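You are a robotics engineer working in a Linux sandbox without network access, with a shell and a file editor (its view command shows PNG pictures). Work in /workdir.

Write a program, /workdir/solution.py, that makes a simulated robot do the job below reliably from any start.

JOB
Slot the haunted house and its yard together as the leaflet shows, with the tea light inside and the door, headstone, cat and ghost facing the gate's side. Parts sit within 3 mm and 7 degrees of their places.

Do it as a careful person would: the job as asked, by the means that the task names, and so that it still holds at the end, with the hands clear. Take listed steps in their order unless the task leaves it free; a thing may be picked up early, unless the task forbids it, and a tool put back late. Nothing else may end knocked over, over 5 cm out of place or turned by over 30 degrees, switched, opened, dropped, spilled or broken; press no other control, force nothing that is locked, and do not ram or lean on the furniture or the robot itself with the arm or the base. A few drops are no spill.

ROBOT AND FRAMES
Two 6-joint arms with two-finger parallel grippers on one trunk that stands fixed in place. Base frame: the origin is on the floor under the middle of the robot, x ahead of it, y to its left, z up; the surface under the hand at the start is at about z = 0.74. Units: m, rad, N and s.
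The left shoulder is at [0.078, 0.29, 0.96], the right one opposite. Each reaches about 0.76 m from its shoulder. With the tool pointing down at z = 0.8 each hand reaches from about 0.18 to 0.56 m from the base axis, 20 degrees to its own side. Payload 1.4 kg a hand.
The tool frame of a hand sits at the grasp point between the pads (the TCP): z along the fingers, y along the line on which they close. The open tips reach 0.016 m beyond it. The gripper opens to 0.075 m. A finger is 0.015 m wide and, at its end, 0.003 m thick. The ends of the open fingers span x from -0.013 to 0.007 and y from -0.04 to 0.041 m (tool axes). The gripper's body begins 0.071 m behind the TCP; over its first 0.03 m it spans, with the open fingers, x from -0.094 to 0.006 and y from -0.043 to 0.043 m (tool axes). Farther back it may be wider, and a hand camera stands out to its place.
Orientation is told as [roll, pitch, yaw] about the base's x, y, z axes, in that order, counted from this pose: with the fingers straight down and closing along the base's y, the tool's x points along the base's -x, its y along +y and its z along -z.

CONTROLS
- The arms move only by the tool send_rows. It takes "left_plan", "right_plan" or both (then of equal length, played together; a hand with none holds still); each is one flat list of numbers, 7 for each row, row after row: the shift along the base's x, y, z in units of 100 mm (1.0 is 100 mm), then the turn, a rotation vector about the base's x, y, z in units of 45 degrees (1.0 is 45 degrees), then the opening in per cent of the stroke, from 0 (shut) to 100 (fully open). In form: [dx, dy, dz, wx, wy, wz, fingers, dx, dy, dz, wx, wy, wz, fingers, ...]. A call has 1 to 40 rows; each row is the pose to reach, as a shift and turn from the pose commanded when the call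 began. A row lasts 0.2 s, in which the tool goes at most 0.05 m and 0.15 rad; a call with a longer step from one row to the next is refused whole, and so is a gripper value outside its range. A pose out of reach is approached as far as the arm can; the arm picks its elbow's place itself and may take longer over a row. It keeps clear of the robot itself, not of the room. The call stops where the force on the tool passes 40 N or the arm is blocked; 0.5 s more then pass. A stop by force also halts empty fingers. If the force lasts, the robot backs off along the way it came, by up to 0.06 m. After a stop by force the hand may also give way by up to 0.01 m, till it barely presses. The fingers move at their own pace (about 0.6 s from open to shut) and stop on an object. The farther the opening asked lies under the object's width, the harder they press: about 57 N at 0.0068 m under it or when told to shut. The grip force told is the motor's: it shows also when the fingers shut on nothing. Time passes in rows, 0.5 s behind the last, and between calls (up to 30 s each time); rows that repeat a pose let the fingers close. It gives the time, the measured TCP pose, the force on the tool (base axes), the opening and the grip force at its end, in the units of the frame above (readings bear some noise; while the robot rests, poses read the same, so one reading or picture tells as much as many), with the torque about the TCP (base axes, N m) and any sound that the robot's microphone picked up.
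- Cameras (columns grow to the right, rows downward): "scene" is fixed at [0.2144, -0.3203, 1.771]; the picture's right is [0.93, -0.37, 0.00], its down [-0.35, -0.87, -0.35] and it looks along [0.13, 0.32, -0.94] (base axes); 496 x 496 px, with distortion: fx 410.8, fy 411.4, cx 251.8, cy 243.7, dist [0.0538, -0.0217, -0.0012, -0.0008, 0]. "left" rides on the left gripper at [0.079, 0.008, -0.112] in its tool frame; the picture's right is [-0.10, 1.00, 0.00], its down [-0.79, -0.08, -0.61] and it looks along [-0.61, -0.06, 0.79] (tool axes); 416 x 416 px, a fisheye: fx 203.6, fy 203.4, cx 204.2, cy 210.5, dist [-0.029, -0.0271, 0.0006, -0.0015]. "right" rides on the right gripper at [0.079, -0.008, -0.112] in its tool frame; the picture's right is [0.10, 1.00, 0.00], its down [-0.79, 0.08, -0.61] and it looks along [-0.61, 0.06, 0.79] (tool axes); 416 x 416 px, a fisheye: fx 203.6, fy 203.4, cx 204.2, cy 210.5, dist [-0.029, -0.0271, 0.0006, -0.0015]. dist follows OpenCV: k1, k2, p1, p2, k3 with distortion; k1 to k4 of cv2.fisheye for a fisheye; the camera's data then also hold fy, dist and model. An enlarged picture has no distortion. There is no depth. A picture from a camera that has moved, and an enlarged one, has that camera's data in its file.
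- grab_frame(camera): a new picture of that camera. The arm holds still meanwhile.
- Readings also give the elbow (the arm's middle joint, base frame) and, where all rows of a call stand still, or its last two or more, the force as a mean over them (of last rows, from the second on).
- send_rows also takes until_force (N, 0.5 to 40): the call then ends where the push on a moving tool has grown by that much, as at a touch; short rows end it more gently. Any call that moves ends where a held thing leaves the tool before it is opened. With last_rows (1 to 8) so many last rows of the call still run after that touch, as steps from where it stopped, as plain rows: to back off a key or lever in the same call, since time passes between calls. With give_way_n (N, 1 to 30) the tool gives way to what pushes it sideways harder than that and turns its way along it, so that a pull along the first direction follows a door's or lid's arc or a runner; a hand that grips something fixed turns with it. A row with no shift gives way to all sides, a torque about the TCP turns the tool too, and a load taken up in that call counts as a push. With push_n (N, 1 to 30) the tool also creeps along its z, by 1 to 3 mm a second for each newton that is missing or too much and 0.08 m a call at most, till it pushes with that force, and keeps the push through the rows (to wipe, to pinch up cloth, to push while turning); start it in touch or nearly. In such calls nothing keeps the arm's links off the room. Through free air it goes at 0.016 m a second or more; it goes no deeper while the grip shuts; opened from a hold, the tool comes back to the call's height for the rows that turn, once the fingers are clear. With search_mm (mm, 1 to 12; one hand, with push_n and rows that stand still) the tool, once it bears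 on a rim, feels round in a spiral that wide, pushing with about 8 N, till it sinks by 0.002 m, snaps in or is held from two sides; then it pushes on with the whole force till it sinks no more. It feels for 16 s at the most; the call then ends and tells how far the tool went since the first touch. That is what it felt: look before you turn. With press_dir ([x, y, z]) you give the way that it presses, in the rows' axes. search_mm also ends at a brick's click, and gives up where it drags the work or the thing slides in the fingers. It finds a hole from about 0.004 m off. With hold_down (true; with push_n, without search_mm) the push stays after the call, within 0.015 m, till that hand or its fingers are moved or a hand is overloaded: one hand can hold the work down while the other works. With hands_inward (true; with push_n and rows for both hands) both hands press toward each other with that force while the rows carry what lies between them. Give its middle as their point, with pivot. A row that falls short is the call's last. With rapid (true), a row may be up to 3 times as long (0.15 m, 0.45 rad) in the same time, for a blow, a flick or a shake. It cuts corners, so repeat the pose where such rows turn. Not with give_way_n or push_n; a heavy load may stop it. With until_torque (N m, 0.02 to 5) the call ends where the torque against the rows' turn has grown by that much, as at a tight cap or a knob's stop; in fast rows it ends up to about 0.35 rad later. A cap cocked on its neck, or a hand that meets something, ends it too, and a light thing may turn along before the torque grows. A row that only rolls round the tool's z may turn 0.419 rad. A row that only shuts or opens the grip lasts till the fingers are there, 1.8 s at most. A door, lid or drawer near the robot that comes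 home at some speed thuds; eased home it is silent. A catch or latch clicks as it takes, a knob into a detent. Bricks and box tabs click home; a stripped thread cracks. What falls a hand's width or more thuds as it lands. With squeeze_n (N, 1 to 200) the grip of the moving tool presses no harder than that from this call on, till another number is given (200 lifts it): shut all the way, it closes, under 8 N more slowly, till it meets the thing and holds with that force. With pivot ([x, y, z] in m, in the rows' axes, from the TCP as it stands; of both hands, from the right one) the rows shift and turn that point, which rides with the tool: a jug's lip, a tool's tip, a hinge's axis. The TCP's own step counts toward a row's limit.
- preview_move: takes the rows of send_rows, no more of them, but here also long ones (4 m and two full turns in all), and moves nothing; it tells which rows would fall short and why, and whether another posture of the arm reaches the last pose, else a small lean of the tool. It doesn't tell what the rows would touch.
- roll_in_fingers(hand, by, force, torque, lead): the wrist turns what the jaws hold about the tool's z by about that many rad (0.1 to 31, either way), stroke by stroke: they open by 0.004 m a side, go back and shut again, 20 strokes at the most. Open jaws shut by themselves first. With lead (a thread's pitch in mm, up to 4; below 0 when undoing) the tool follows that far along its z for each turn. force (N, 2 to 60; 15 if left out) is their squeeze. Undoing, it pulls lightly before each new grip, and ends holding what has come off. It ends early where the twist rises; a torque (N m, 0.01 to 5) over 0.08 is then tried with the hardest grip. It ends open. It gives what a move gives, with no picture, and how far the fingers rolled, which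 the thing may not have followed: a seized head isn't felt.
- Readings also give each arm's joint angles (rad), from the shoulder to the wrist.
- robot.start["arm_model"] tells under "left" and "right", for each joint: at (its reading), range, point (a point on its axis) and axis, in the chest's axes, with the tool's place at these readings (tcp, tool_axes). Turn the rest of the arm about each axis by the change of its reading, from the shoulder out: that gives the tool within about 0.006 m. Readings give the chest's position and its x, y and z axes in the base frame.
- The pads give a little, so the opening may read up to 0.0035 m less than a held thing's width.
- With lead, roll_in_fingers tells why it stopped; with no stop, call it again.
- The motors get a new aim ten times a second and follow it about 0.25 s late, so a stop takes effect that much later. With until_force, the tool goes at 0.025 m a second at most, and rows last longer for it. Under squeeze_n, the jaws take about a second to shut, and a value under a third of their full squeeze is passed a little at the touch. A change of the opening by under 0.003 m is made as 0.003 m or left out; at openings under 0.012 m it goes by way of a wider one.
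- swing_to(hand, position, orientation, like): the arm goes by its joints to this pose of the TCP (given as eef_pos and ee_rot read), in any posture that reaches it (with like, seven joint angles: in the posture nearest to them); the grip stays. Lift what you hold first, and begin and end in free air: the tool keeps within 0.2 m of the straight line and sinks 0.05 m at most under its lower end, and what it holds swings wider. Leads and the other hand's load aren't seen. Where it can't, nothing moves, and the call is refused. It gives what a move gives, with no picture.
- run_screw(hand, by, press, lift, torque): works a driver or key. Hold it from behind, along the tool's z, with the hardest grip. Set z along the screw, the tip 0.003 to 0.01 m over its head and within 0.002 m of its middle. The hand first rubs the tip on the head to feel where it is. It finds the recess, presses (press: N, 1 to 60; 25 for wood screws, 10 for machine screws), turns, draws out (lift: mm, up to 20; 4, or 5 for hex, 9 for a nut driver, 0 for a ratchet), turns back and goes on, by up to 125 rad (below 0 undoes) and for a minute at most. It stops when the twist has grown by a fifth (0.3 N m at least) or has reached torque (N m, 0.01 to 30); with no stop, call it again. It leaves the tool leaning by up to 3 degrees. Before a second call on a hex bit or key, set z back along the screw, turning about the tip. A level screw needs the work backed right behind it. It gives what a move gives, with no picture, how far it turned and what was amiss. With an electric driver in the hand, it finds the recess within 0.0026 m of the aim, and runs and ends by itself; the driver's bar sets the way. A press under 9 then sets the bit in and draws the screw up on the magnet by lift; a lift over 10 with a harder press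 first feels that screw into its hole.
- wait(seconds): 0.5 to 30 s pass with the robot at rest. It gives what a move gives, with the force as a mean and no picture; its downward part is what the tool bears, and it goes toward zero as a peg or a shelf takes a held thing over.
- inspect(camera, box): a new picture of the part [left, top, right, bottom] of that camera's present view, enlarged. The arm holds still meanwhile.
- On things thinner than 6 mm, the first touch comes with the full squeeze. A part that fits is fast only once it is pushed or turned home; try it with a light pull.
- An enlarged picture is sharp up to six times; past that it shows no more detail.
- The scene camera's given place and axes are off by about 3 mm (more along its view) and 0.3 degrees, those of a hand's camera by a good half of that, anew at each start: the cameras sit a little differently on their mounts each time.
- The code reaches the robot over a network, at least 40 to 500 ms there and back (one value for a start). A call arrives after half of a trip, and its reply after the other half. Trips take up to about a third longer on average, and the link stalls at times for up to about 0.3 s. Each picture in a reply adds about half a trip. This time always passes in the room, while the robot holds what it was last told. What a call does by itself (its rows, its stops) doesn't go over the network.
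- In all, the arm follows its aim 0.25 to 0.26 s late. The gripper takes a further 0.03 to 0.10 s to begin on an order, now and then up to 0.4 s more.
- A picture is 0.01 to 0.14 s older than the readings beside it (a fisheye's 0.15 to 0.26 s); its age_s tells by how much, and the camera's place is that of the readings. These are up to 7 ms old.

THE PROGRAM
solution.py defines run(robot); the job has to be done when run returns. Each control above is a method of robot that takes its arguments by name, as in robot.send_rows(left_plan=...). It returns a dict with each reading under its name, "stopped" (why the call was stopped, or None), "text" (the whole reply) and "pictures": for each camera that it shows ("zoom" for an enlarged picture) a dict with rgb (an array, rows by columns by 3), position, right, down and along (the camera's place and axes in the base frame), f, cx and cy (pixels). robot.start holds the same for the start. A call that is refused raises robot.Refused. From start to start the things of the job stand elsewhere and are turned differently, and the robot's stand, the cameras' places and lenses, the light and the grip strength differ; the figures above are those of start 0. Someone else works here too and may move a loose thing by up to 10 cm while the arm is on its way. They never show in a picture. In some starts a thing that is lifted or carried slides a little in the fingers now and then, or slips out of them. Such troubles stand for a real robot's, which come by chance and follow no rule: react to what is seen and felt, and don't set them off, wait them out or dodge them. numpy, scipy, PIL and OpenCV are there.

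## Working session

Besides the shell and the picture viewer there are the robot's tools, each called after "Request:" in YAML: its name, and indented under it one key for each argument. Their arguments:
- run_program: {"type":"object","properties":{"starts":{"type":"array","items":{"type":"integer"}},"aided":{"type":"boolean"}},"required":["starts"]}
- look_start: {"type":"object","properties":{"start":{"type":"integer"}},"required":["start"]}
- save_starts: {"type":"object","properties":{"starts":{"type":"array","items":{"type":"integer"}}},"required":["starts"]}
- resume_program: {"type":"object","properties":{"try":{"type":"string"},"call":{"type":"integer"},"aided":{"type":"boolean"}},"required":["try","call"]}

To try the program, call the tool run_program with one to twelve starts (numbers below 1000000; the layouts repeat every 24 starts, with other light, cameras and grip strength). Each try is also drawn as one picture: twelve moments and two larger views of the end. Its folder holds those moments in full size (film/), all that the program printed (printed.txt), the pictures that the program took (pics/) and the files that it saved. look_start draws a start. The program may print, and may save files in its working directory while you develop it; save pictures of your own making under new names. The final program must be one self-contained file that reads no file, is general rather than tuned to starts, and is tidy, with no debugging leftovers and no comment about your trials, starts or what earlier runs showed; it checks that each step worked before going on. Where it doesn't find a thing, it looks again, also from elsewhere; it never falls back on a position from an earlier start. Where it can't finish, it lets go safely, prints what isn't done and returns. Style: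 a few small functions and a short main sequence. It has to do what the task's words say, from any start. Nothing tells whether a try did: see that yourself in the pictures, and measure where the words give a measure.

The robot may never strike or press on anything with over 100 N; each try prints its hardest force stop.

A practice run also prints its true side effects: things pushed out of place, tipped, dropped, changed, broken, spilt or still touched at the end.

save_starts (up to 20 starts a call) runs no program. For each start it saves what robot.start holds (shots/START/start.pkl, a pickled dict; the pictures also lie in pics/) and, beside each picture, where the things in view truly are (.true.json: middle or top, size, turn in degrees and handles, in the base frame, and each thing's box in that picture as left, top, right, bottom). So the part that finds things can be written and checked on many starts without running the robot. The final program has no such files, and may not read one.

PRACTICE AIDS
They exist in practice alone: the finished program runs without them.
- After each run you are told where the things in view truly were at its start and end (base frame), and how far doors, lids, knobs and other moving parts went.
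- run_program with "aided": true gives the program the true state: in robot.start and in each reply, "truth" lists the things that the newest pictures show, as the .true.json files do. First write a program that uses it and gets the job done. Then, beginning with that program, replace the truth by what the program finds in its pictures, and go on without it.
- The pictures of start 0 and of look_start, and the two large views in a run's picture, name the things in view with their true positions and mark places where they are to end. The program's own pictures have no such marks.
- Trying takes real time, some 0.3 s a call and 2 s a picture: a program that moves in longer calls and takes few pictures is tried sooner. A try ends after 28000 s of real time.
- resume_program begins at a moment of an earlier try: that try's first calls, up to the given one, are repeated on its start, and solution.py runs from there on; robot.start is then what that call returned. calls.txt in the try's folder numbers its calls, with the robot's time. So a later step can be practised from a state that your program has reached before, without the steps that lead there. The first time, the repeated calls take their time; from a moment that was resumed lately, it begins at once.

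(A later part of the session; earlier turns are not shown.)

```bash
cd /workdir/dev; cat src/h_build.py src/i_main.py; cat x.sh build.py rec.py go.py
```

```text
# ---------------------------------------------------------------- taking and fitting

def glide(arm, tool, pace=0.006, fade=10, free=True):
    """Moves the tool straight to a pose, trembling slightly, and lets it settle there."""
    start = arm.expected(arm.aim)
    step = gap(tool, start)
    count = int(np.ceil(max(np.linalg.norm(step[:3]) / pace, np.linalg.norm(step[3:]) / (4 * pace), 1)))
    if not arm.play(arm.shaken(arm.along(straight(start, tool, count)), fade=fade)):
        raise Trouble("the hand was stopped")
    if fade and free:
        arm.note_sag()


def look_again(work, arm, part):
    """Makes sure with the hand's camera that the part is still there, and notes its exact pose."""
    view = work.locate(arm, part.outline(part.pose))
    if part.slot is None:
        seen, found = work.see(view, part, part.pose, resting_doubt(part, part.pose, 0.5))
    else:
        seen, found = work.see(view, part, part.slot, spread((0.4, 1.5, 0.3), (0.2, 4.5, 0.6), part.slot, part.middle(part.slot)))
    trace("pre", view, part=part.name, T=seen, found=found, d=gap(seen, part.pose))
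    if found < 0.42:
        part.examined = False
        raise Trouble(f"the {part.name} is not where it was")
    part.pose = seen


def close_in(work, arm, part, move):
    """Brings the open hand round the part. Returns the pose that the part is to have between the fingers."""
    grasp, start = move.grasp, move.start
    distance = approach_length(part.solid, grasp)
    for _ in range(3):
        before = backed(start @ grasp.tool, distance)
        work.travel(arm, arm.along([before])[0], grasp.opening)
        look_again(work, arm, part)
        start = source(part, work.obstacles(part)).best(arm, grasp)[1]
        if start is None:
            raise Trouble(f"the {part.name} can't be taken so")
        if (abs(gap(backed(start @ grasp.tool, distance), before)) < [0.014] * 3 + [0.17] * 3).all():
            break
    else:
        raise Trouble(f"the {part.name} doesn't keep its place")
    part.pose = min(part.turns(part.pose), key=lambda T: abs(T - start).max())
    try:
        if grasp.width > 6 * MM:
            glide(arm, backed(start @ grasp.tool, min(distance, 0.022)))
            look_again(work, arm, part)
            start = part.pose = min(part.turns(part.pose), key=lambda T: abs(T - start).max())
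        else:
            centred = pose((part.pose @ grasp.tool)[:3, 3], (start @ grasp.tool)[:3, :3])
            glide(arm, backed(centred, distance - 0.005), fade=0)
            glide(arm, backed(centred, 0.004), 0.007, fade=0)
        glide(arm, start @ grasp.tool, free=False)
    except Trouble:
        glide(arm, before, fade=0)
        raise
    return start


def take(work, part, move):
    """Grips the part and lifts it."""
    arm, grasp = move.arm, move.grasp
    start = close_in(work, arm, part, move)
    miss = gap(arm.tool, start @ grasp.tool)
    arm.grasp = grasp
    arm.play([arm.aim] * 10, 0.0, squeeze_n=part.squeeze if grasp.width > 6 * MM else 200)
    trace("grip", None, width=arm.width / MM + np.zeros(1), d=miss)
    if not arm.has_hold():
        part.examined = False
        let_go(arm, part, grasp.opening)
        raise Trouble(f"the fingers missed the {part.name}")
    off = inv(start @ grasp.tool) @ arm.tool
    arm.held = arm.gripped = inv(grasp.tool @ pose(off[:3, 3] * [1, 0, 1], rotvec(off[:3, :3]) * Y))
    arm.part, part.slot = part, None
    glide(arm, raised(arm.tool, source(part, []).rise * MM), 0.005, fade=0)


def check_hold(work, arm):
    """Finds the hand's pose and the held part's pose in it; the part may have slid."""
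    part = arm.part
    if not arm.has_hold():
        raise Trouble(f"the {part.name} has slipped")
    view = work.locate(arm, part.outline(arm.tool @ arm.held))
    guess = arm.tool @ arm.gripped
    tilts = np.array([0.4, 1.2, 0.4] if arm.grasp.flat else [2, 3, 2])
    seen, found = work.see(view, part, guess, spread((1.2, 0.5, 1), tilts, arm.tool, part.middle(guess)))
    if found < 0.8:
        slid, found_slid = work.see(view, part, guess, spread((5, 0.5, 5), tilts + Y * 9, arm.tool, part.middle(guess)))
        trace("slid?", None, found=found_slid, d=gap(inv(arm.tool) @ slid, arm.gripped))
        if found_slid > found + 0.12:
            seen, found, arm.gripped = slid, found_slid, inv(arm.tool) @ slid
    trace("hold", view, part=part.name, T=seen, found=found, d=gap(inv(arm.tool) @ seen, arm.gripped), width=arm.width)
    if found > 0.35:
        arm.held = inv(arm.tool) @ seen


class Seating:
    """How a held part finds its place: tilted so that one corner leads, and pressed with small, set forces."""

    def __init__(self, arm, goal):
        part, self.arm, self.goal = arm.part, arm, goal
        home = part.at_home(goal)
        self.foot, self.depth, self.rise = (part.foot, part.depth, part.rise) if home else ((4, 0), 8.5, 8.5)
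        self.firm = 1 if goal[2, 3] < 2 * TOP * MM else 0.4  # what stands high yields to less
        eye = apply(inv(arm.held), arm.mount[:3, 3])
        signs = np.r_[np.where(eye[:2] < 0, -1, 1), 0]
        if self.foot is None:
            way, corner = -Y * signs[1], Y * signs[1] * max(part.notches)
            tilt = np.cross(way, Z) * 8
        elif len(self.foot) == 1:
            way = unit(eye * [1, 1, 0])
            corner, tilt = way * self.foot[0] / 2, np.cross(Z, way) * 6
        else:
            signs = signs * (np.r_[self.foot, 0] > 0)
            way, corner = unit(signs), signs * np.r_[self.foot, 0] / 2
            tilt = np.cross(Z, signs * np.clip(200 / np.r_[np.add(self.foot, 1), 1], 4, (5, 7, 7)))
        self.corner = apply(goal, corner * MM)
        self.way, self.tilt = goal[:3, :3] @ way, goal[:3, :3] @ tilt * DEG
        self.hover = dict(height=self.rise + 3.5, shift=-1.8 if self.foot else -2.5, lean=1 if self.foot else 0)
        self.state = {}

    def tool(self, height, shift=0, lean=0, twist=0):
        """The tool's pose with the corner so high and so far on (mm), and the part leant and twisted (degrees)."""
        turn = about(self.corner, self.tilt * lean + Z * twist * DEG)
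        return pose((Z * height + self.way * shift) * MM) @ turn @ self.goal @ inv(self.arm.held)

    def aim(self, down=0, on=0, aside=0, **place):
        """The joint angles to aim at for a pose and for forces (N) down, on along the corner's way and aside."""
        share = np.array([place["lean"], place["lean"], 1])
        point = self.goal[:3, 3] + (self.corner - self.goal[:3, 3]) * share + Z * place["height"] * MM
        return self.arm.pressing(self.tool(**place), point, (self.way * on + np.cross(Z, self.way) * aside) * self.firm - Z * down)

    def off(self):
        """How far the leading corner is from its place, in mm."""
        return (apply(self.arm.tool @ self.arm.held @ inv(self.goal), self.corner) - self.corner) / MM

    def run(self, *stages):
        """Goes through stages, each a number of rows and the values that change in them; returns the corner's height."""
        path = []
        for count, changes in stages:
            before, self.state = self.state, {**self.state, **changes}
            for share in (np.arange(count) + 1) / count:
                path.append(self.aim(**{name: before.get(name, 0) * (1 - share) + value * share
                                        for name, value in self.state.items()}))
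        if not self.arm.play(self.arm.shaken(path)):
            raise Trouble("the hand was stopped")
        trace("stage", None, d=np.r_[self.off() * MM, gap(self.arm.tool @ self.arm.held, self.goal)[3:]],
              s=" ".join(f"{n[0]}{v:.1f}" for n, v in self.state.items() if v))
        return self.off()[2]

    def enter(self):
        """Sets the corner in, slides it home and rights the part there."""
        height = self.run((2, dict(height=self.depth)), (3, dict(down=2.5)), (6, dict(on=2, shift=0)))
        height = self.run((3, dict(height=height, on=3, twist=1.5)), (3, dict(twist=-1.5)), (2, dict(twist=0)))
        return self.run((6, dict(height=height, lean=0, down=3.5)), (2, dict(twist=1.5)), (3, dict(twist=-1.5, on=1.5)),
                        (2, dict(twist=0, on=0)))

    def hook(self):
        """Sweeps a notched part slowly to and fro till it sinks. It is tilted at first, so that one notch catches."""
        self.run((12, dict(height=self.depth + 4)), (5, dict(height=self.depth + 2, lean=1)))
        height = self.run((2, dict(height=self.depth)), (2, dict(down=1.5)))
        on, sense, lean = 0, 1, 1
        for _ in range(22):
            on += 0.4 * sense
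            height = self.run((5, dict(height=height, on=on, lean=lean)))
            if apply(self.arm.tool @ self.arm.held @ inv(self.goal), 2 * self.goal[:3, 3] - self.corner)[2] \
                    < self.corner[2] + (self.depth - 7) * MM:
                break
            if sense * self.off() @ self.way > 3.5 or sense * on > 2.2:
                sense, lean = -sense, 0.3
        return self.run((4, dict(height=height, on=0, lean=0, shift=0)))

    def press_home(self, height):
        """Presses the part down with a wiggle that grows while it sticks."""
        size = 1.0
        for _ in range(10):
            if height < 0.5 or size > (1.2 if height < 2.5 else 2.2):
                break
            before = height
            height = self.run((3, dict(height=max(height - 2, 0), down=2 + 2 * size, on=size, twist=size, lean=0.1 * size)),
                              (3, dict(on=0, aside=size, twist=-size, lean=0)),
                              (3, dict(on=-size, aside=0, twist=size, lean=-0.1 * size)),
                              (3, dict(on=0, aside=-size, twist=-size, lean=0)), (2, dict(aside=0, twist=0)))
            size += 0.5 * (height > before - 2)
        return height


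def seat(work, arm, goal):
    """Fits the held part into its place, or into a rack or slot. Returns whether it went in."""
    way = Seating(arm, goal)
    work.travel(arm, arm.along([raised(way.tool(**way.hover), 5 * MM)])[0])
    check_hold(work, arm)
    for _ in range(3):
        glide(arm, way.tool(**way.hover), 0.004)
        check_hold(work, arm)
        trace("hover", None, d=gap(arm.tool, way.tool(**way.hover)), way=way.way)
        way.state = way.hover
        height = way.press_home(way.enter() if way.foot else way.hook())
        way.run((4, dict(height=height, down=0.5)))
        check_hold(work, arm)
        trace("end", None, d=gap(arm.tool @ arm.held, goal))
        if gap(arm.tool @ arm.held, goal)[2] < 4.5 * MM:
            return True
        way.run((2 + int(max(way.rise - height, 0)) // 4, dict(height=way.rise + 6, down=0)))
    return False


def set_down(work, arm, goal):
    """Lowers the held part straight onto what is to bear it. Returns whether it got there."""
    part = arm.part
    work.travel(arm, arm.along([raised(goal @ inv(arm.held), (part.depth + 8) * MM)])[0])
    for height in (part.depth + 3, 3, 2) if part.at_home(goal) else (3,):
        check_hold(work, arm)
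        trace("lower", None, d=gap(arm.tool @ arm.held, goal))
        glide(arm, raised(goal @ inv(arm.held), height * MM), 0.003, free=height > 3)
    arm.play(arm.shaken([arm.pressing(goal @ inv(arm.held), part.middle(goal), -Z)] * 4))
    check_hold(work, arm)
    trace("end", None, d=gap(arm.tool @ arm.held, goal))
    return gap(arm.tool @ arm.held, goal)[2] < 6 * MM


def let_go(arm, part, opening):
    """Opens the fingers and draws them back."""
    arm.play([arm.aim] * 3, opening)
    arm.part = None
    glide(arm, backed(arm.tool, approach_length(part.solid, arm.grasp)), 0.008, fade=4, free=False)


def check_place(work, arm, part):
    """Whether the part sits in its place, as the hand's camera sees it from here or else from other sides."""
    doubt = spread((0.4 if part.foot or part.notches else 5, 0.4, 2.5), (0.8, 1.5, 0.8), part.place, part.middle(part.place))
    elsewhere = work.sides(part, part.place)
    while arm:
        view = work.locate(arm, part.outline(part.place))
        seen, found = work.see(view, part, part.place, doubt)
        off = (part.middle(seen) - part.middle(part.place)) / MM
        trace("after", view, part=part.name, T=seen, found=found, d=gap(seen, part.place))
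        part.done = found > 0.42 and (abs(off) < (1.8, 1.8, 2.5)).all()
        part.pose, part.examined = part.place if part.done else seen, found > 0.6
        if part.done or (part.examined and off[2] > -2.5):
            return
        arm = next(elsewhere, None)


def put(work, arm, goal):
    """Puts the held part in its place or on a station, and lets go. Returns whether it got there."""
    part = arm.part
    home = part.at_home(goal)
    if not (seat if part.rack or (home and part.foot) else set_down)(work, arm, goal):
        return False
    part.pose, part.slot = (goal, None) if home else (arm.tool @ arm.held, goal if part.rack else None)
    let_go(arm, part, release_opening(arm.grasp) + 2 * MM * (arm.grasp.width < 0.06))
    if home:
        check_place(work, arm, part)
    return True


# ---------------------------------------------------------------- the job

def carry(work, part, move):
    """Makes a move. A part that won't go where it should is put back."""
    arm, back = move.arm, move.start if part.slot is None else part.slot
    trace("MOVE", None, part=part.name, arm=arm.name, cost=move.cost, z=move.grasp.tool[:3, 2], at=move.grasp.tool[:3, 3] / MM,
          w=move.grasp.width / MM, to=move.goal[:3, 3] / MM)
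    try:
        take(work, part, move)
    except Trouble as trouble:
        if arm.part is None:
            part.failed += [move] * part.examined
            raise
        print(f"{part.name}: {trouble}")
    back = min(part.turns(back), key=lambda T: abs(T - move.start).max())
    for goal in (move.goal, move.goal, back, back):
        try:
            if not arm.has_hold() or put(work, arm, goal):
                break
        except Trouble as trouble:
            print(f"{part.name}: {trouble}")
            if arm.part is None:
                return
    if goal is back:
        part.failed.append(move)
    if arm.part:
        part.pose, part.examined = None, False
        arm.play([arm.aim] * 3, move.grasp.opening)
        arm.part = None
        raise Trouble("it is no longer held")


def advance(work, part, early):
    """Does the next thing that brings a part nearer to its place. Returns False if there is none to do now."""
    if part.pose is None:
        spot_from_afar(work, [part])
        search_with_hands(work, [part])
        return part.pose is not None
    move = plan(work, part)
    if early and move.arm and part.at_home(move.goal):
        part.ready = part.pose
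        return False
    if not part.examined:
        examine(work, part)
    elif move.arm:
        carry(work, part, move)
    else:
        moves = [(other, detour(work, other, np.inf)) for other in in_the_way(work, part)]
        moves = [(other, move) for other, move in moves if move.arm]
        for other, move in moves[:1]:
            carry(work, other, move) if other.examined else examine(work, other)
        return bool(moves)
    return True


def bring(work, part, early=False):
    """Brings a part to its place or, if it is early, only to where it can be fetched at its turn."""
    for _ in range(12):
        try:
            if part.done or (early and part.ready is part.pose) or not advance(work, part, early):
                return
        except Trouble as trouble:
            print(f"{part.name}: {trouble}")


def prepare(work):
    """Clears the view, finds the board and the loose parts, and gets to know the arms."""
    for arm in work.arms:
        work.swing_aside(arm)
    work.find_board()
    loose = [part for part in work.parts if part.pose is None]
    spot_from_afar(work, loose)
    for arm in work.arms:
        work.first_looks(arm)
    search_with_hands(work, loose)


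def run(robot):
    work = Work(robot)
    try:
        prepare(work)
        for k, part in enumerate(work.parts):
            for later in work.parts[k + 1:]:
                bring(work, later, early=True)
            bring(work, part)
            if not part.done:
                break
        work.stand_aside()
    except (Trouble, robot.Refused) as trouble:
        print(f"Stopped: {trouble}")
    missing = [part.name for part in work.parts if not part.done]
    print("Not in place: " + ", ".join(missing) if missing else "All parts are in place.")
#!/bin/bash
# x.sh experiment.py : builds solution.py = library + recorder + experiment
cd /workdir/dev; cat rec.py $1 > /tmp/x.py; python3 build.py /tmp/x.py; python3 -c "import ast;ast.parse(open('/workdir/solution.py').read());import lib"
"""Concatenates src/*.py; `from build import *` gives the library for experiments."""
import glob, sys
def text(): return ''.join(open(f).read() for f in sorted(glob.glob('/workdir/dev/src/*.py')))
if __name__=='__main__':
    open('/workdir/dev/lib.py','w').write(text())
    if len(sys.argv)>1: open('/workdir/solution.py','w').write(text()+(open(sys.argv[1]).read() if sys.argv[1]!='final' else ''))

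import pickle,sys,time,builtins
np.set_printoptions(precision=3,suppress=True,linewidth=170)
LOG=[];TR=open('trace.txt','w');CALLS=[0]
def mmdeg(s): return ' '.join(f'{x:5.1f}' for x in np.r_[s[:3]/MM,s[3:]/DEG])
def keepv(tag,v,**k):
    LOG.append(dict(tag=tag,jpg=cv2.imencode('.jpg',np.uint8(v.raw['rgb']),[1,97,cv2.IMWRITE_JPEG_SAMPLING_FACTOR,cv2.IMWRITE_JPEG_SAMPLING_FACTOR_444])[1],f=v.focal,cx=v.centre[0],cy=v.centre[1],camera=v.camera.copy(),**k))
    with open('log.pkl','ab') as f: pickle.dump(LOG[-1],f)
    LOG[-1]=None
_vi=View.__init__
def _init(self,picture,*a): _vi(self,picture,*a); self.raw=picture
View.__init__=_init
_wi=Work.__init__
def _winit(self,robot):
    global W
    W=self
    class Counted:
        start=robot.start;Refused=robot.Refused
        def __getattr__(s,n):
            def call(**k):
                CALLS[0]+=1;return getattr(robot,n)(**k)
            return call
    _wi(self,Counted())
Work.__init__=_winit
import signal,os,traceback
def _late(*a):
    traceback.print_stack(limit=6);print('WATCHDOG');os._exit(3)
def watchdog(s): signal.signal(signal.SIGALRM,_late);signal.alarm(s)
watchdog(2400)
T0=time.time()
def print(*a,**k):
    builtins.print(*a,**k,flush=True);builtins.print('!!',*a,file=TR,flush=True)
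def trace(tag,v,**k):
    o=f'{time.time()-T0:4.0f} c{CALLS[0]} {tag:5}'
    if 'd' in k: o+=' '+mmdeg(k['d'])
    if v is not None: o+=f' #{len(LOG)}'+(f' cam {v.found:.2f} {np.linalg.norm(v.step[:3])/MM:.1f}' if hasattr(v,'found') else '')
    for n,x in k.items():
        if n not in('d','T') and not(n=='part' and tag in('pre','hold','after')): o+=f' {n}='+(f'{x:.2g}' if isinstance(x,float) else ','.join(f'{y:g}' for y in np.round(x,1 if abs(x).max()<2 else 0)) if isinstance(x,np.ndarray) else str(x))
    builtins.print(o,file=TR,flush=True)
    if v is not None:
        a=min(W.arms,key=lambda a:np.linalg.norm((a.tool@a.mount-v.camera)[:3,3]))
        keepv(tag,v,**{**k,**dict(tool=a.tool.copy(),width=a.width,stand=a.stand,poses={p.name:p.pose for p in W.parts if p is not a.part})})
    if tag=='MOVE':
        pickle.dump(dict(call=CALLS[0],camera=W.camera,parts=[{n:getattr(p,n) for n in('pose','slot','examined','done')} for p in W.parts],arms=[{n:x for n,x in a.__dict__.items() if n not in('robot','part','grasp')} for a in W.arms]),open(f'state{CALLS[0]}.pkl','wb'))
_run=run
def run(robot):
    try: _run(robot)
    except Exception: print(traceback.format_exc()[-900:])
    print(f'real {time.time()-T0:.0f}s cpu {time.process_time():.0f}s')
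def _run(robot):
    work = Work(robot)
    prepare(work)
    for k, part in enumerate(work.parts):
        for later in work.parts[k + 1:]:
            bring(work, later, early=True)
        bring(work, part)
        if not part.done:
            print('GIVE UP',part.name); work.parts.remove(part); part.done=True; work.parts.insert(k,part); part.place=part.pose if part.pose is not None else part.place
    work.stand_aside()
watchdog(1150)
```

```bash
cd /workdir/dev; nproc; free -g | head -2; cat e1.py; cat dv.py; cat tp.py; cat st.py; ls
```

```text
2
               total        used        free      shared  buff/cache   available
Mem:               3           0           3           0           0           3
def snap(work,arm,part,tag):
    v=work.locate(arm,part.outline(part.pose))
    r=work.robot.wait(seconds=.5)
    trace(tag,v,part=part.name,T=part.pose,width=arm.width/MM+np.zeros(1),F=np.array(r['left_force'])*1.,d=np.r_[arm.tool[:3,3],0,0,0])
def _run(robot):
    work=Work(robot);arm=work.arms[0]
    for a in work.arms: work.swing_aside(a)
    work.find_board();work.first_looks(arm)
    far=-arm.stand[0,3];yy=-arm.stand[1,3];var=int(abs(robot.start['left_eef_pos'][2])*1e4)%2
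    print('far',round(far,2),round(yy,2),'var',var)
    # A: by edges
    part=work.parts[2];h=(73,70)[var]
    part.grasps=[g for g in by_edges(h,71,(2,11)) if abs(g.tool[0,2])>.6]
    try:
        move=plan(work,part);start=close_in(work,arm,part,move);arm.grasp=move.grasp
        snap(work,arm,part,'open');arm.play([arm.aim]*10,0.,squeeze_n=10);snap(work,arm,part,'shut')
        arm.play([arm.aim]*3,0.,squeeze_n=200);snap(work,arm,part,'hard')
        glide(arm,raised(arm.tool,.015),.003,fade=0);snap(work,arm,part,'lift')
        glide(arm,raised(arm.tool,-.015),.003,fade=0);let_go(arm,part,STROKE)
    except Trouble as t: print(t)
    # B: leaning pinch
    part=work.parts[1];beta=(17 if far<.46 else 24)*DEG
    try:
        best=None
        for g in grasps((0,0,99),X,4,at=(0,8),room=40):
            T=about(part.slot[:3,3]+Z*4*MM,Y*-6*DEG)@part.slot;T=about(apply(T,Z*.1),Y*(6*DEG-beta))@T
            if g.tool[2,2]>-.5: continue
            qs=[arm.solve(U,.03) for U in(T@g.tool,backed(pose(X*.02)@T@g.tool,.03),raised(T@g.tool,.025))]
            if all(q is not None for q in qs):
                c=min(map(slack,qs))-g.cost*.05
                if leeway(arm.bodies(qs[0],g.opening),work.obstacles(part),.01)>.004 and(best is None or c>best[0]): best=c,g,T
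        c,g,T=best;print('slack',round(c,2),g.tool[:3,2]);arm.grasp=g
        work.travel(arm,arm.along([backed(pose(X*.012)@T@g.tool,.035)])[0],g.opening)
        look_again(work,arm,part)
        centred=pose((part.pose@g.tool)[:3,3]-X*.008,(T@g.tool)[:3,:3])
        glide(arm,backed(centred,.025),fade=0);glide(arm,centred,fade=0);snap(work,arm,part,'in')
        glide(arm,T@g.tool,.003,free=False);snap(work,arm,part,'open')
        arm.play([arm.aim]*10,0.,squeeze_n=(200,8)[var]);snap(work,arm,part,'shut')
        top=arm.tool
        for k in(1,2,3):
            glide(arm,top@pose(-Z*.008*k),.003,fade=0);snap(work,arm,part,'lift')
        arm.play([arm.aim]*3,0.,squeeze_n=200)
        arm.held=arm.gripped=inv(g.tool);arm.part=part;part.slot=None
        glide(arm,raised(arm.tool,.01));check_hold(work,arm)
        put(work,arm,part.place)
    except Trouble as t: print(t)
watchdog(400)
"""helpers for looking at fits"""
import sys; sys.path.insert(0,'/workdir/dev')
import pickle,glob,time
from lib import *
from PIL import Image
np.set_printoptions(precision=3,suppress=True,linewidth=170)
def campose(p): return pose(p['position'],np.array([p['right'],p['down'],p['along']]).T)
def save(im,n='a'): Image.fromarray(np.uint8(np.clip(im,0,255))).save(f'/workdir/dev/{n}.png')
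def hp(ims):
    h=max(i.shape[0] for i in ims); return np.hstack([np.pad(i,((0,h-i.shape[0]),(0,4),(0,0))) for i in ims])
def vp(ims):
    w=max(i.shape[1] for i in ims); return np.vstack([np.pad(i,((0,4),(0,w-i.shape[1]),(0,0))) for i in ims])
def tile(ims,c): return vp([hp(ims[i:i+c]) for i in range(0,len(ims),c)])
def base_im(v,sc=2,gam=.75): return np.uint8(255*(np.clip(cv2.resize(v.rgb,None,fx=sc,fy=sc,interpolation=cv2.INTER_CUBIC),0,255)/255)**gam)
def dots(im,px,col,sc=2,r=3):
    for u in px:
        if np.abs(u).max()<3000: cv2.circle(im,tuple(np.round(((u+.5)*sc-.5)*4).astype(int).tolist()),r,col,-1,cv2.LINE_AA,2)
    return im
def show(v,bodies,others=(),sc=2,col=(0,255,255),im=None):
    e=Edges(v,bodies,others)
    return dots(base_im(v,sc) if im is None else im,v.project(e.points),col,sc)
def mmdeg(s): return ' '.join(f'{x:6.2f}' for x in np.r_[s[:3]/MM,s[3:]/DEG])
def load(run):
    f=open((glob.glob(f'/workdir/runs/{run.replace("_","_start")}/log.pkl')+glob.glob(f'/workdir/runs/{run}*/log.pkl'))[0],'rb');L=[]
    try:
        while True: L.append(pickle.load(f))
    except EOFError: return L[0] if isinstance(L[0],list) else L
import json
def rpic(f):
    p=json.load(open(f[:-4]+'.json'));p={k:(np.array(v) if isinstance(v,list) else v) for k,v in p.items()};p['rgb']=np.array(Image.open(f).convert('RGB'));return p
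class Replay:
    """gives back the zoom pictures of a run in order"""
    def __init__(s,run,start):
        s.start=pickle.load(open(f'/workdir/shots/{start}/start.pkl','rb'));s.files=sorted(glob.glob(f'/workdir/runs/{run}*/pics/*zoom*.png'));s.k=0
    def inspect(s,**k): s.k+=1;return {'pictures':{'zoom':rpic(s.files[min(s.k,len(s.files))-1])}}
def lview(e):
    near='tool' in e and np.linalg.norm((e['tool']-e['camera'])[:3,3])<.2
    return View({**e,'rgb':cv2.imdecode(e['jpg'],1)} if 'jpg' in e else e,e['camera'],[(*b,2.5*MM) for b in gripper(e['tool'],e['width'])] if near else [])
from dv import *
class R: pass
def world(dx,dy,done=0):
    r=R();r.start=pickle.load(open('/workdir/shots/0/start.pkl','rb'));w=Work(r)
    for a in w.arms: a.stand=inv(pose([.34+dx,-.065+dy,.748]));a.aim=REST
    for p in w.parts[:done]: p.pose=p.place;p.done=True
    return w
LAY=[(0,0),(0,-.05),(.15,.1),(.1,0),(.05,.1),(.1,.05),(0,.05),(.05,.05),(.1,.1),(0,.1)]
def desc(m):
    if m.arm is None: return '-------------'
    return f"{m.cost:4.1f}{m.arm.name[0]}{'F' if m.grasp.flat else 'E'}{np.degrees(np.arccos(-m.grasp.tool[2,2])):3.0f} {apply(m.grasp.tool,np.zeros(3))[2]*1000:3.0f}"
if __name__=='__main__':
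    for k in range(19):
        o=''
        t0=time.time()
        for L in LAY+[(.15,.05),(.15,0)]:
            w=world(*L,k);p=w.parts[k]
            if p.pose is None: break
            leans=[p.pose@pose(turn=Y*a*DEG) for a in (0,)]
            a=Stop(w,p,[U for T in leans for U in p.turns(T)],.025,True);b=Stop(w,p,p.turns(p.place),(p.rise+14)*MM,False)
            o+='|'+desc(best_move(w,a,b))
        if o: print(f'{p.name[:9]:9}',o,f'{time.time()-t0:.0f}s',flush=True)
    a=world(0,0).arms[1];print(apply(inv(a.stand),a.frames(REST)[-1][:3,3]))
"""per move: seconds, stages, tries (hover), grip width, min found"""
import sys,re,glob
for d in sorted(glob.glob(f'/workdir/runs/{sys.argv[1]}_start*')):
    out=[];cur=None
    for l in open(d+'/trace.txt'):
        if ' MOVE ' in l:
            cur=dict(n=re.search('part=(.*) arm',l)[1],st=0,hv=0,w=re.search(r' w=(\S+)',l)[1],f=[],t=int(l.split()[0]),a=re.search('arm=(.)',l)[1],x='');out.append(cur)
        elif cur and not l.startswith('!!') and len(l.split())>2:
            k=l.split()[2]
            cur['st']+=k=='stage';cur['hv']+=k=='hover'
            if k in('pre','hold','after'):
                f=float(re.search(r'found=(\S+)',l)[1])
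                if f<.6: cur['x']+=f'{k[0]}{f:.1f}'
            if k=='after': cur['ok']=1
    ab=lambda n:''.join(w[0] for w in n.split()[:-1])+n.split()[-1][:4]
    print(d.split('start')[-1],' '.join(f"{ab(c['n'])}{'' if c.get('ok') else '!'}:{c['st']}"+(f"x{c['hv']}" if c['hv']>1 else '')+(f"({c['x']})" if c['x'] else '') for c in out))
__pycache__
a.png
b.png
base.py
build.py
cam6.pkl
dv.py
e1.py
e10.py
e11.py
e2.py
e3.py
e4.py
e5.py
e6.py
e7.py
e8.py
e9.py
faces.py
fit0.py
found.pkl
full.py
g6.pkl
go.py
k1.py
kin.py
lib.py
m.py
m1.py
mont.py
pfit.py
rec.py
sc.py
sc0.png
sc12.png
src
src_019
st.py
t.py
t1.py
t2.py
t3.py
t4.out
t4.py
tf.py
tf2.py
tp.py
tq.py
u.py
v.py
x.sh
```

```bash
cd /workdir; ls runs/ | tail -20; grep -n -A70 "MOVE  part=ghost" runs/020_start12/trace.txt | head -130
```

```text
018_start11
018_start13
018_start14
018_start17
018_start18
018_start2
018_start3
018_start4
018_start5
018_start7
019_start0
019_start8
020_start0
020_start1
020_start12
020_start6
020_start9
021_start12
021_start2
021_start5
377: 922 c539 MOVE  part=ghost arm=left cost=2.1 z=0,-0.5,-0.9 at=0,0,38 w=4 to=-30,-106,4
378- 930 c545 pre    -0.0  -1.7   0.1   0.0  -0.1   0.2 #184 cam 0.84 0.2 found=0.7
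379- 934 c549 grip    0.3  -0.6  -0.4  -0.0   0.2   0.1 width=3
380- 942 c553 slid?   0.5   0.7  -0.8  -0.1   4.0   0.0 found=0.78
381- 942 c553 hold   -1.1   0.6  -0.5  -0.1   0.3  -0.0 #185 cam 1.00 1.7 found=0.76 width=0.003
382- 944 c555 slid?  -3.3   0.5   0.3  -0.0  -0.8  -0.1 found=0.76
383- 944 c555 hold   -1.1   0.6  -0.5  -0.0   0.3  -0.0 #186 cam 0.99 0.4 found=0.7 width=0.003
384- 944 c555 hover  -1.4  -0.7  -0.4  -0.1   0.0  -0.2 way=0.7,0.7,0
385- 946 c556 stage   4.8   6.1   9.0  -6.0   4.5   0.6 s=h9.0 l1.0 d2.5 o2.0
386- 949 c557 stage   9.7  10.6   8.5  -5.4   3.7   0.9 s=h9.0 l1.0 d2.5 o3.0
387- 952 c558 stage   8.1   9.8   9.8   1.3  -0.7   1.1 s=h8.5 d3.5
388- 956 c559 stage   4.6   4.1   9.3   0.7  -0.6   0.2 s=h7.8 d4.0
389- 959 c560 stage   4.9   3.6   9.2   0.7  -0.9   0.2 s=h7.3 d5.0
390- 963 c561 stage   4.3   2.9   8.9   0.5  -1.2  -0.1 s=h7.2 d6.0
391- 964 c562 stage   1.2   0.7  10.4   0.2  -0.5   0.0 s=h8.9 d0.5
392- 965 c563 slid?  -3.7   0.3   1.4   0.2  -0.4   0.0 found=0.9
393- 965 c563 hold    0.0   0.0   0.0   0.0   0.0   0.0 #187 cam 0.98 1.9 found=0.9 width=0.003
394- 965 c563 end     2.2  -1.3   9.5  -0.5  -0.4  -0.1
395- 966 c564 stage  -1.3   2.5  11.5   0.2   0.3   0.0 s=h15.0
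396- 968 c566 hold    0.0  -0.0  -0.0   0.2   0.1  -0.0 #188 cam 0.98 0.7 found=0.88 width=0.003
397- 968 c566 hover   1.3  -0.4   1.0  -0.0   0.0   0.0 way=0.7,0.7,0
398- 971 c567 stage   0.6   2.8   8.9  -6.7   4.9   0.3 s=h9.0 l1.0 d2.5 o2.0
399- 973 c568 stage   9.1  10.3   8.3  -5.8   3.8   0.9 s=h8.9 l1.0 d2.5 o3.0
400- 976 c569 stage   8.1   9.0   9.0   1.3  -1.0   1.2 s=h8.3 d3.5
401- 980 c570 stage   4.8   4.8   8.5   1.0  -0.9   0.3 s=h7.0 d4.0
402- 984 c571 stage   4.2   3.5   8.1   0.5  -1.0  -0.1 s=h6.5 d5.0
403- 988 c572 stage   3.5   2.9   7.9   0.5  -0.9  -0.3 s=h6.1 d6.0
404- 990 c573 stage   2.8   2.5   8.8   0.1  -0.6   0.1 s=h7.9 d0.5
405- 991 c574 hold   -0.0  -0.2   0.1   0.3  -0.0   0.1 #189 cam 0.98 0.9 found=0.93 width=0.003
406- 991 c574 end     2.3   1.9   9.2  -0.0  -0.6  -0.2
407- 991 c575 stage   0.4   2.5  11.0   0.3   0.1   0.2 s=h15.0
408- 994 c577 hold    0.1  -0.0  -0.0   0.2   0.1   0.0 #190 cam 1.00 0.9 found=0.91 width=0.003
409- 994 c577 hover  -0.8   0.8  -3.0   0.1  -0.1   0.1 way=0.7,0.7,0
410- 997 c578 stage   0.3   5.2   8.5  -6.2   4.9   0.4 s=h9.0 l1.0 d2.5 o2.0
411- 999 c579 stage  10.8  11.5   8.2  -5.3   3.8   0.9 s=h8.5 l1.0 d2.5 o3.0
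412-1003 c580 stage   7.3   8.7   9.8   1.4  -0.8   0.6 s=h8.2 d3.5
413-1006 c581 stage   4.9   6.0   8.7   0.6  -0.9   0.2 s=h7.8 d4.0
414-1010 c582 stage   4.4   3.3   8.4   0.8  -0.9  -0.3 s=h6.7 d5.0
415-1013 c583 stage   5.3   2.0   8.3   0.6  -0.9  -0.4 s=h6.4 d6.0
416-1016 c584 stage   2.8   1.2   9.9   0.2  -0.5  -0.1 s=h8.3 d0.5
417-1017 c585 hold   -0.1  -0.2   0.1   0.3  -0.1   0.1 #191 cam 0.97 0.7 found=0.91 width=0.003
418-1017 c585 end     3.1   1.5   9.4   0.1  -0.5  -0.2
419-1017 c586 stage   1.1   2.7  11.4   0.4   0.2  -0.1 s=h15.0
420-1019 c588 hold    0.0  -0.1   0.0   0.2   0.0  -0.0 #192 cam 0.99 0.4 found=0.91 width=0.003
421-1021 c590 hold    0.0  -0.0  -0.0   0.1   0.0  -0.0 #193 cam 0.97 1.2 found=0.86 width=0.003
422-1021 c590 hover   0.5   0.2   1.2  -0.2  -0.3  -0.0 way=0.7,0.7,0
423-1024 c591 stage   0.2   2.6   8.8  -6.4   4.9   0.3 s=h9.0 l1.0 d2.5 o2.0
424-1026 c592 stage   5.5   6.8   8.5  -6.2   4.1   0.5 s=h8.8 l1.0 d2.5 o3.0
425-1029 c593 stage  10.4  10.9   9.0   1.5  -1.0   1.1 s=h8.5 d3.5
426-1033 c594 stage   3.5   2.5   8.4   0.4  -0.8   0.0 s=h7.0 d4.0
427-1036 c595 stage   3.7   1.6   8.2   0.4  -0.9  -0.2 s=h6.4 d5.0
428-1039 c596 stage   3.0   1.4   8.3   0.7  -0.9  -0.6 s=h6.2 d6.0
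429-1041 c597 stage   0.9   1.9   9.3   0.2  -0.6  -0.0 s=h8.3 d0.5
430-1041 c598 hold   -0.1  -0.1   0.1   0.3  -0.1   0.1 #194 cam 0.99 0.3 found=0.93 width=0.003
431-1041 c598 end     0.7   1.6   9.5   0.0  -0.5  -0.2
432-1042 c599 stage  -1.9   2.1  11.1   0.2   0.2  -0.2 s=h15.0
433-1044 c601 hold    0.1  -0.1  -0.0   0.2   0.1   0.0 #195 cam 1.00 0.2 found=0.91 width=0.003
434-1044 c601 hover  -0.9  -0.2  -3.0   0.3   0.3   0.1 way=0.7,0.7,0
435-1047 c602 stage   2.3   3.2   8.9  -6.4   4.8   0.4 s=h9.0 l1.0 d2.5 o2.0
436-1049 c603 stage  11.7  11.7   8.7  -5.3   3.4   1.1 s=h8.9 l1.0 d2.5 o3.0
437-1052 c604 stage   9.1  10.2   9.4   1.6  -1.0   0.9 s=h8.7 d3.5
438-1055 c605 stage   2.0   4.3   8.9   1.1  -0.3  -0.2 s=h7.4 d4.0
439-1058 c606 stage   0.6   3.8   8.3   0.9  -0.4  -0.3 s=h6.9 d5.0
440-1061 c607 stage   1.7   2.7   7.9   0.9  -0.6  -0.4 s=h6.3 d6.0
441-1063 c608 stage   3.1  -0.5   9.6   0.1  -0.5  -0.2 s=h7.9 d0.5
442-1063 c609 hold   -0.0  -0.1   0.1   0.2  -0.1   0.1 #196 cam 0.96 1.6 found=0.91 width=0.003
443-1063 c609 end     1.5  -1.3   9.5  -0.0  -0.4  -0.4
444-1064 c610 stage   0.1   1.4  10.0   0.5   0.1  -0.2 s=h15.0
445-1067 c612 hold   -0.0  -0.1   0.1   0.2  -0.1  -0.0 #197 cam 0.99 0.2 found=0.88 width=0.003
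446-1067 c612 hover  -0.4   0.0  -1.2   0.0   0.0   0.1 way=0.7,0.7,0
447-1068 c613 stage   3.3   6.0   8.6  -5.9   4.6   0.6 s=h9.0 l1.0 d2.5 o2.0
--
466:1108 c632 MOVE  part=ghost arm=left cost=3.9 z=0,-0.5,-0.9 at=0,0,38 w=4 to=-30,-106,4
467-1109 c634 pre     0.3   1.7  -0.1   0.2  -8.7   0.5 #202 cam 0.85 0.9 found=0.62
468-1113 c638 grip    1.1  -0.5   0.1  -0.0  -0.2  -0.1 width=3
469-1121 c642 slid?  -1.9   0.5   0.0  -0.1   0.0  -0.1 found=0.82
470-1121 c642 hold   -1.8   0.5  -0.2  -0.1  -0.5  -0.1 #203 cam 0.99 0.4 found=0.77 width=0.003
471-1123 c644 slid?   2.4   0.6  -0.8  -0.1   6.0   0.1 found=0.77
472-1123 c644 hold   -1.8   0.5  -0.2  -0.0  -0.5  -0.1 #204 cam 0.99 0.7 found=0.7 width=0.003
473-1123 c644 hover   0.4  -0.9   0.3  -0.2  -0.2   0.0 way=0.7,0.7,0
474-1126 c645 stage   2.0   3.8   9.1  -6.5   4.7   0.4 s=h9.0 l1.0 d2.5 o2.0
475-1128 c646 stage  12.1  12.8   8.7  -5.6   3.4   1.0 s=h9.1 l1.0 d2.5 o3.0
476-1132 c647 stage   9.2  10.0  10.0   1.4  -1.0   1.1 s=h8.7 d3.5
477-1136 c648 stage   3.7   4.1   9.2   0.8  -0.7   0.2 s=h8.0 d4.0
478-1139 c649 stage   3.1   2.5   9.0   0.8  -0.9  -0.4 s=h7.2 d5.0
479-1143 c650 stage   4.8   3.4   8.6   0.7  -0.6  -0.2 s=h7.0 d6.0
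480-1144 c651 stage   3.1   0.4   9.7   0.0  -0.6   0.1 s=h8.6 d0.5
481-1145 c652 hold   -0.6   0.3  -0.1   0.3   0.1   0.1 #205 cam 0.95 0.6 found=0.87 width=0.003
482-1145 c652 end     3.5   1.6   9.2   0.6  -0.5  -0.2
483-1146 c653 stage   1.4   1.7   9.8   0.4  -0.0   0.0 s=h15.0
484-1149 c655 slid?  -2.1   0.5   0.3  -0.1  -0.6  -0.1 found=0.75
485-1149 c655 hold   -1.8   0.5  -0.2  -0.1  -0.5  -0.1 #206 cam 1.00 0.5 found=0.77 width=0.003
486-1149 c655 hover   2.3  -0.4   2.5  -0.7  -0.4   0.4 way=0.7,0.7,0
487-!! WATCHDOG
```

```bash
cd /workdir; for r in 020_start6 020_start0 020_start12; do echo $r; awk '/MOVE/{n=$4" "$5; sub("part=","",n); sub(/arm=.*/,"",n); c=0} /hover/{c=0; h=$4" "$5" "$6} /stage/{c++; if(c<=3 && n!~/left|right|tree/ || c<=3 && n~/fence/){o=o" |"$4","$5","$6; if(c==3){print n": "h o; o=""}}}' runs/$r/trace.txt | head -24; done; cd dev; python3 m.py 020_12:186 187 191 196 204 205
```

```text
020_start6
tea light: -0.4 0.2 0.4 |-1.1,-1.5,3.6 |-2.1,-1.8,0.8 |-0.1,-1.9,1.3
stone gable: -0.2 0.5 -1.6 |2.7,4.2,7.6 |4.4,5.5,7.7 |0.3,1.5,4.6
door wall: -0.5 0.3 -1.3 |2.4,2.5,4.4 |3.2,2.8,2.0 |-0.2,0.4,0.4
tower : 1.1 0.5 -0.9 |-2.4,-2.3,6.0 |-3.3,-3.8,4.1 |-1.5,-0.6,0.6
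spire : -0.7 1.2 0.7 |-5.2,-4.8,2.0 |-8.3,-6.7,0.5 |-1.3,-0.1,0.0
trunk : 1.0 -0.5 -0.0 |2.5,3.5,7.1 |3.2,3.9,6.8 |0.2,1.5,2.1
trunk : -0.9 -0.1 -0.4 |2.6,2.3,7.0 |3.3,2.7,7.0 |0.1,-0.4,5.4
trunk : -0.5 0.9 -1.5 |2.5,2.6,6.7 |2.9,3.0,6.2 |-0.1,-0.1,4.2
ghost : 0.1 -1.3 0.2 |3.2,1.8,9.0 |3.9,2.2,9.0 |4.3,4.4,10.6
ghost : -0.2 -0.2 0.0 |2.9,0.4,7.2 |3.5,1.0,7.6 |-0.3,-1.0,3.0
cat : 0.0 0.2 -0.1 |2.5,2.1,7.6 |3.2,2.8,7.7 |0.5,0.2,2.9
cross : -0.2 0.3 -0.6 |2.3,3.3,7.3 |3.1,3.6,6.9 |0.4,1.8,2.7
headstone : 0.1 0.2 -0.1 |2.3,1.9,8.6 |2.9,2.5,8.5 |0.4,-0.4,7.2
orange pumpkin: 0.1 -0.4 -0.4 |-1.9,-3.7,3.6 |-2.8,-4.8,1.7 |-2.1,-3.6,0.5
yellow pumpkin: 0.7 -0.1 -0.3 |0.3,-1.5,5.3 |0.6,-2.0,3.4 |-1.3,0.3,0.3
gate : 0.4 0.7 0.4 |1.8,0.9,6.1 |2.3,1.9,4.6 |0.2,-0.4,1.1
right fence: -0.2 0.4 -1.4 |1.8,2.4,4.4 |2.1,2.1,1.7 |-0.5,0.7,0.3
left fence: 0.2 -1.2 0.2 |2.0,1.5,6.0 |2.6,1.5,4.5 |0.1,-0.1,0.6
020_start0
tea light: -0.4 -1.2 -1.5 |-2.1,-1.0,4.9 |-2.4,-1.8,1.7 |-0.9,0.2,0.4
stone gable: 0.8 0.4 0.3 |2.8,2.9,4.9 |3.4,3.5,0.7 |-0.2,0.7,0.5
door wall: -0.4 0.6 0.2 |2.8,3.2,5.7 |3.7,3.4,4.3 |-0.6,0.9,2.4
tower : -0.4 -0.2 -0.5 |-2.8,-2.7,5.6 |-5.4,-3.9,2.3 |-3.9,-1.1,1.4
trunk : -0.9 0.3 -1.1 |3.1,-3.3,5.0 |3.4,-3.5,0.9 |1.7,-2.1,0.2
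ghost : -0.2 1.0 -0.2 |1.7,-0.9,7.3 |2.1,-1.5,7.1 |-0.3,-0.2,3.8
cat : 0.2 -1.2 -0.5 |2.5,3.4,7.1 |3.5,4.0,6.8 |0.8,1.9,3.3
cross : -0.7 -0.6 0.5 |2.7,3.4,7.1 |3.7,3.7,6.7 |0.3,1.8,2.4
headstone : 0.7 0.3 0.1 |1.9,1.7,6.7 |2.2,1.9,6.4 |-1.2,-0.6,3.2
orange pumpkin: 1.0 -0.8 -0.3 |-0.7,-3.2,3.1 |-1.4,-4.4,-0.4 |-1.3,-1.9,-1.6
yellow pumpkin: -1.0 1.2 -0.7 |-4.5,-3.2,3.0 |-5.7,2.1,2.3 |-3.9,2.3,2.4
gate : 0.7 -0.0 0.4 |1.8,1.5,5.9 |1.8,2.6,3.3 |-0.7,0.3,2.8
right fence: 0.5 1.0 1.0 |1.6,2.5,2.4 |2.0,2.6,1.6 |-1.0,1.4,1.5
left fence: -1.0 0.4 -1.5 |2.0,0.9,5.0 |1.5,1.8,3.3 |-0.4,-0.6,0.3
020_start12
tea light: -0.1 -0.9 -1.7 |-2.7,0.8,4.9 |-1.8,2.4,1.5 |-0.6,1.2,2.0
tower : -1.4 0.2 -2.3 |-1.6,-3.5,3.7 |-3.7,-3.6,0.2 |-4.1,-0.1,-0.1
spire : -0.3 0.4 0.4 |-8.2,-4.9,2.0 |-6.3,-6.2,0.2 |-1.8,0.8,0.8
trunk : 0.7 0.2 -2.4 |1.4,1.9,5.9 |2.4,2.9,5.4 |0.6,0.9,0.3
ghost : -1.4 -0.7 -0.4 |4.8,6.1,9.0 |9.7,10.6,8.5 |8.1,9.8,9.8
ghost : 1.3 -0.4 1.0 |0.6,2.8,8.9 |9.1,10.3,8.3 |8.1,9.0,9.0
ghost : -0.8 0.8 -3.0 |0.3,5.2,8.5 |10.8,11.5,8.2 |7.3,8.7,9.8
ghost : 0.5 0.2 1.2 |0.2,2.6,8.8 |5.5,6.8,8.5 |10.4,10.9,9.0
ghost : -0.9 -0.2 -3.0 |2.3,3.2,8.9 |11.7,11.7,8.7 |9.1,10.2,9.4
ghost : -0.4 0.0 -1.2 |3.3,6.0,8.6 |13.8,12.9,8.4 |8.5,10.1,9.2
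ghost : -0.4 0.7 -0.7 |1.0,1.9,6.6 |0.8,2.5,2.7 |-0.4,0.7,-0.0
ghost : 0.4 -0.9 0.3 |2.0,3.8,9.1 |12.1,12.8,8.7 |9.2,10.0,10.0
```

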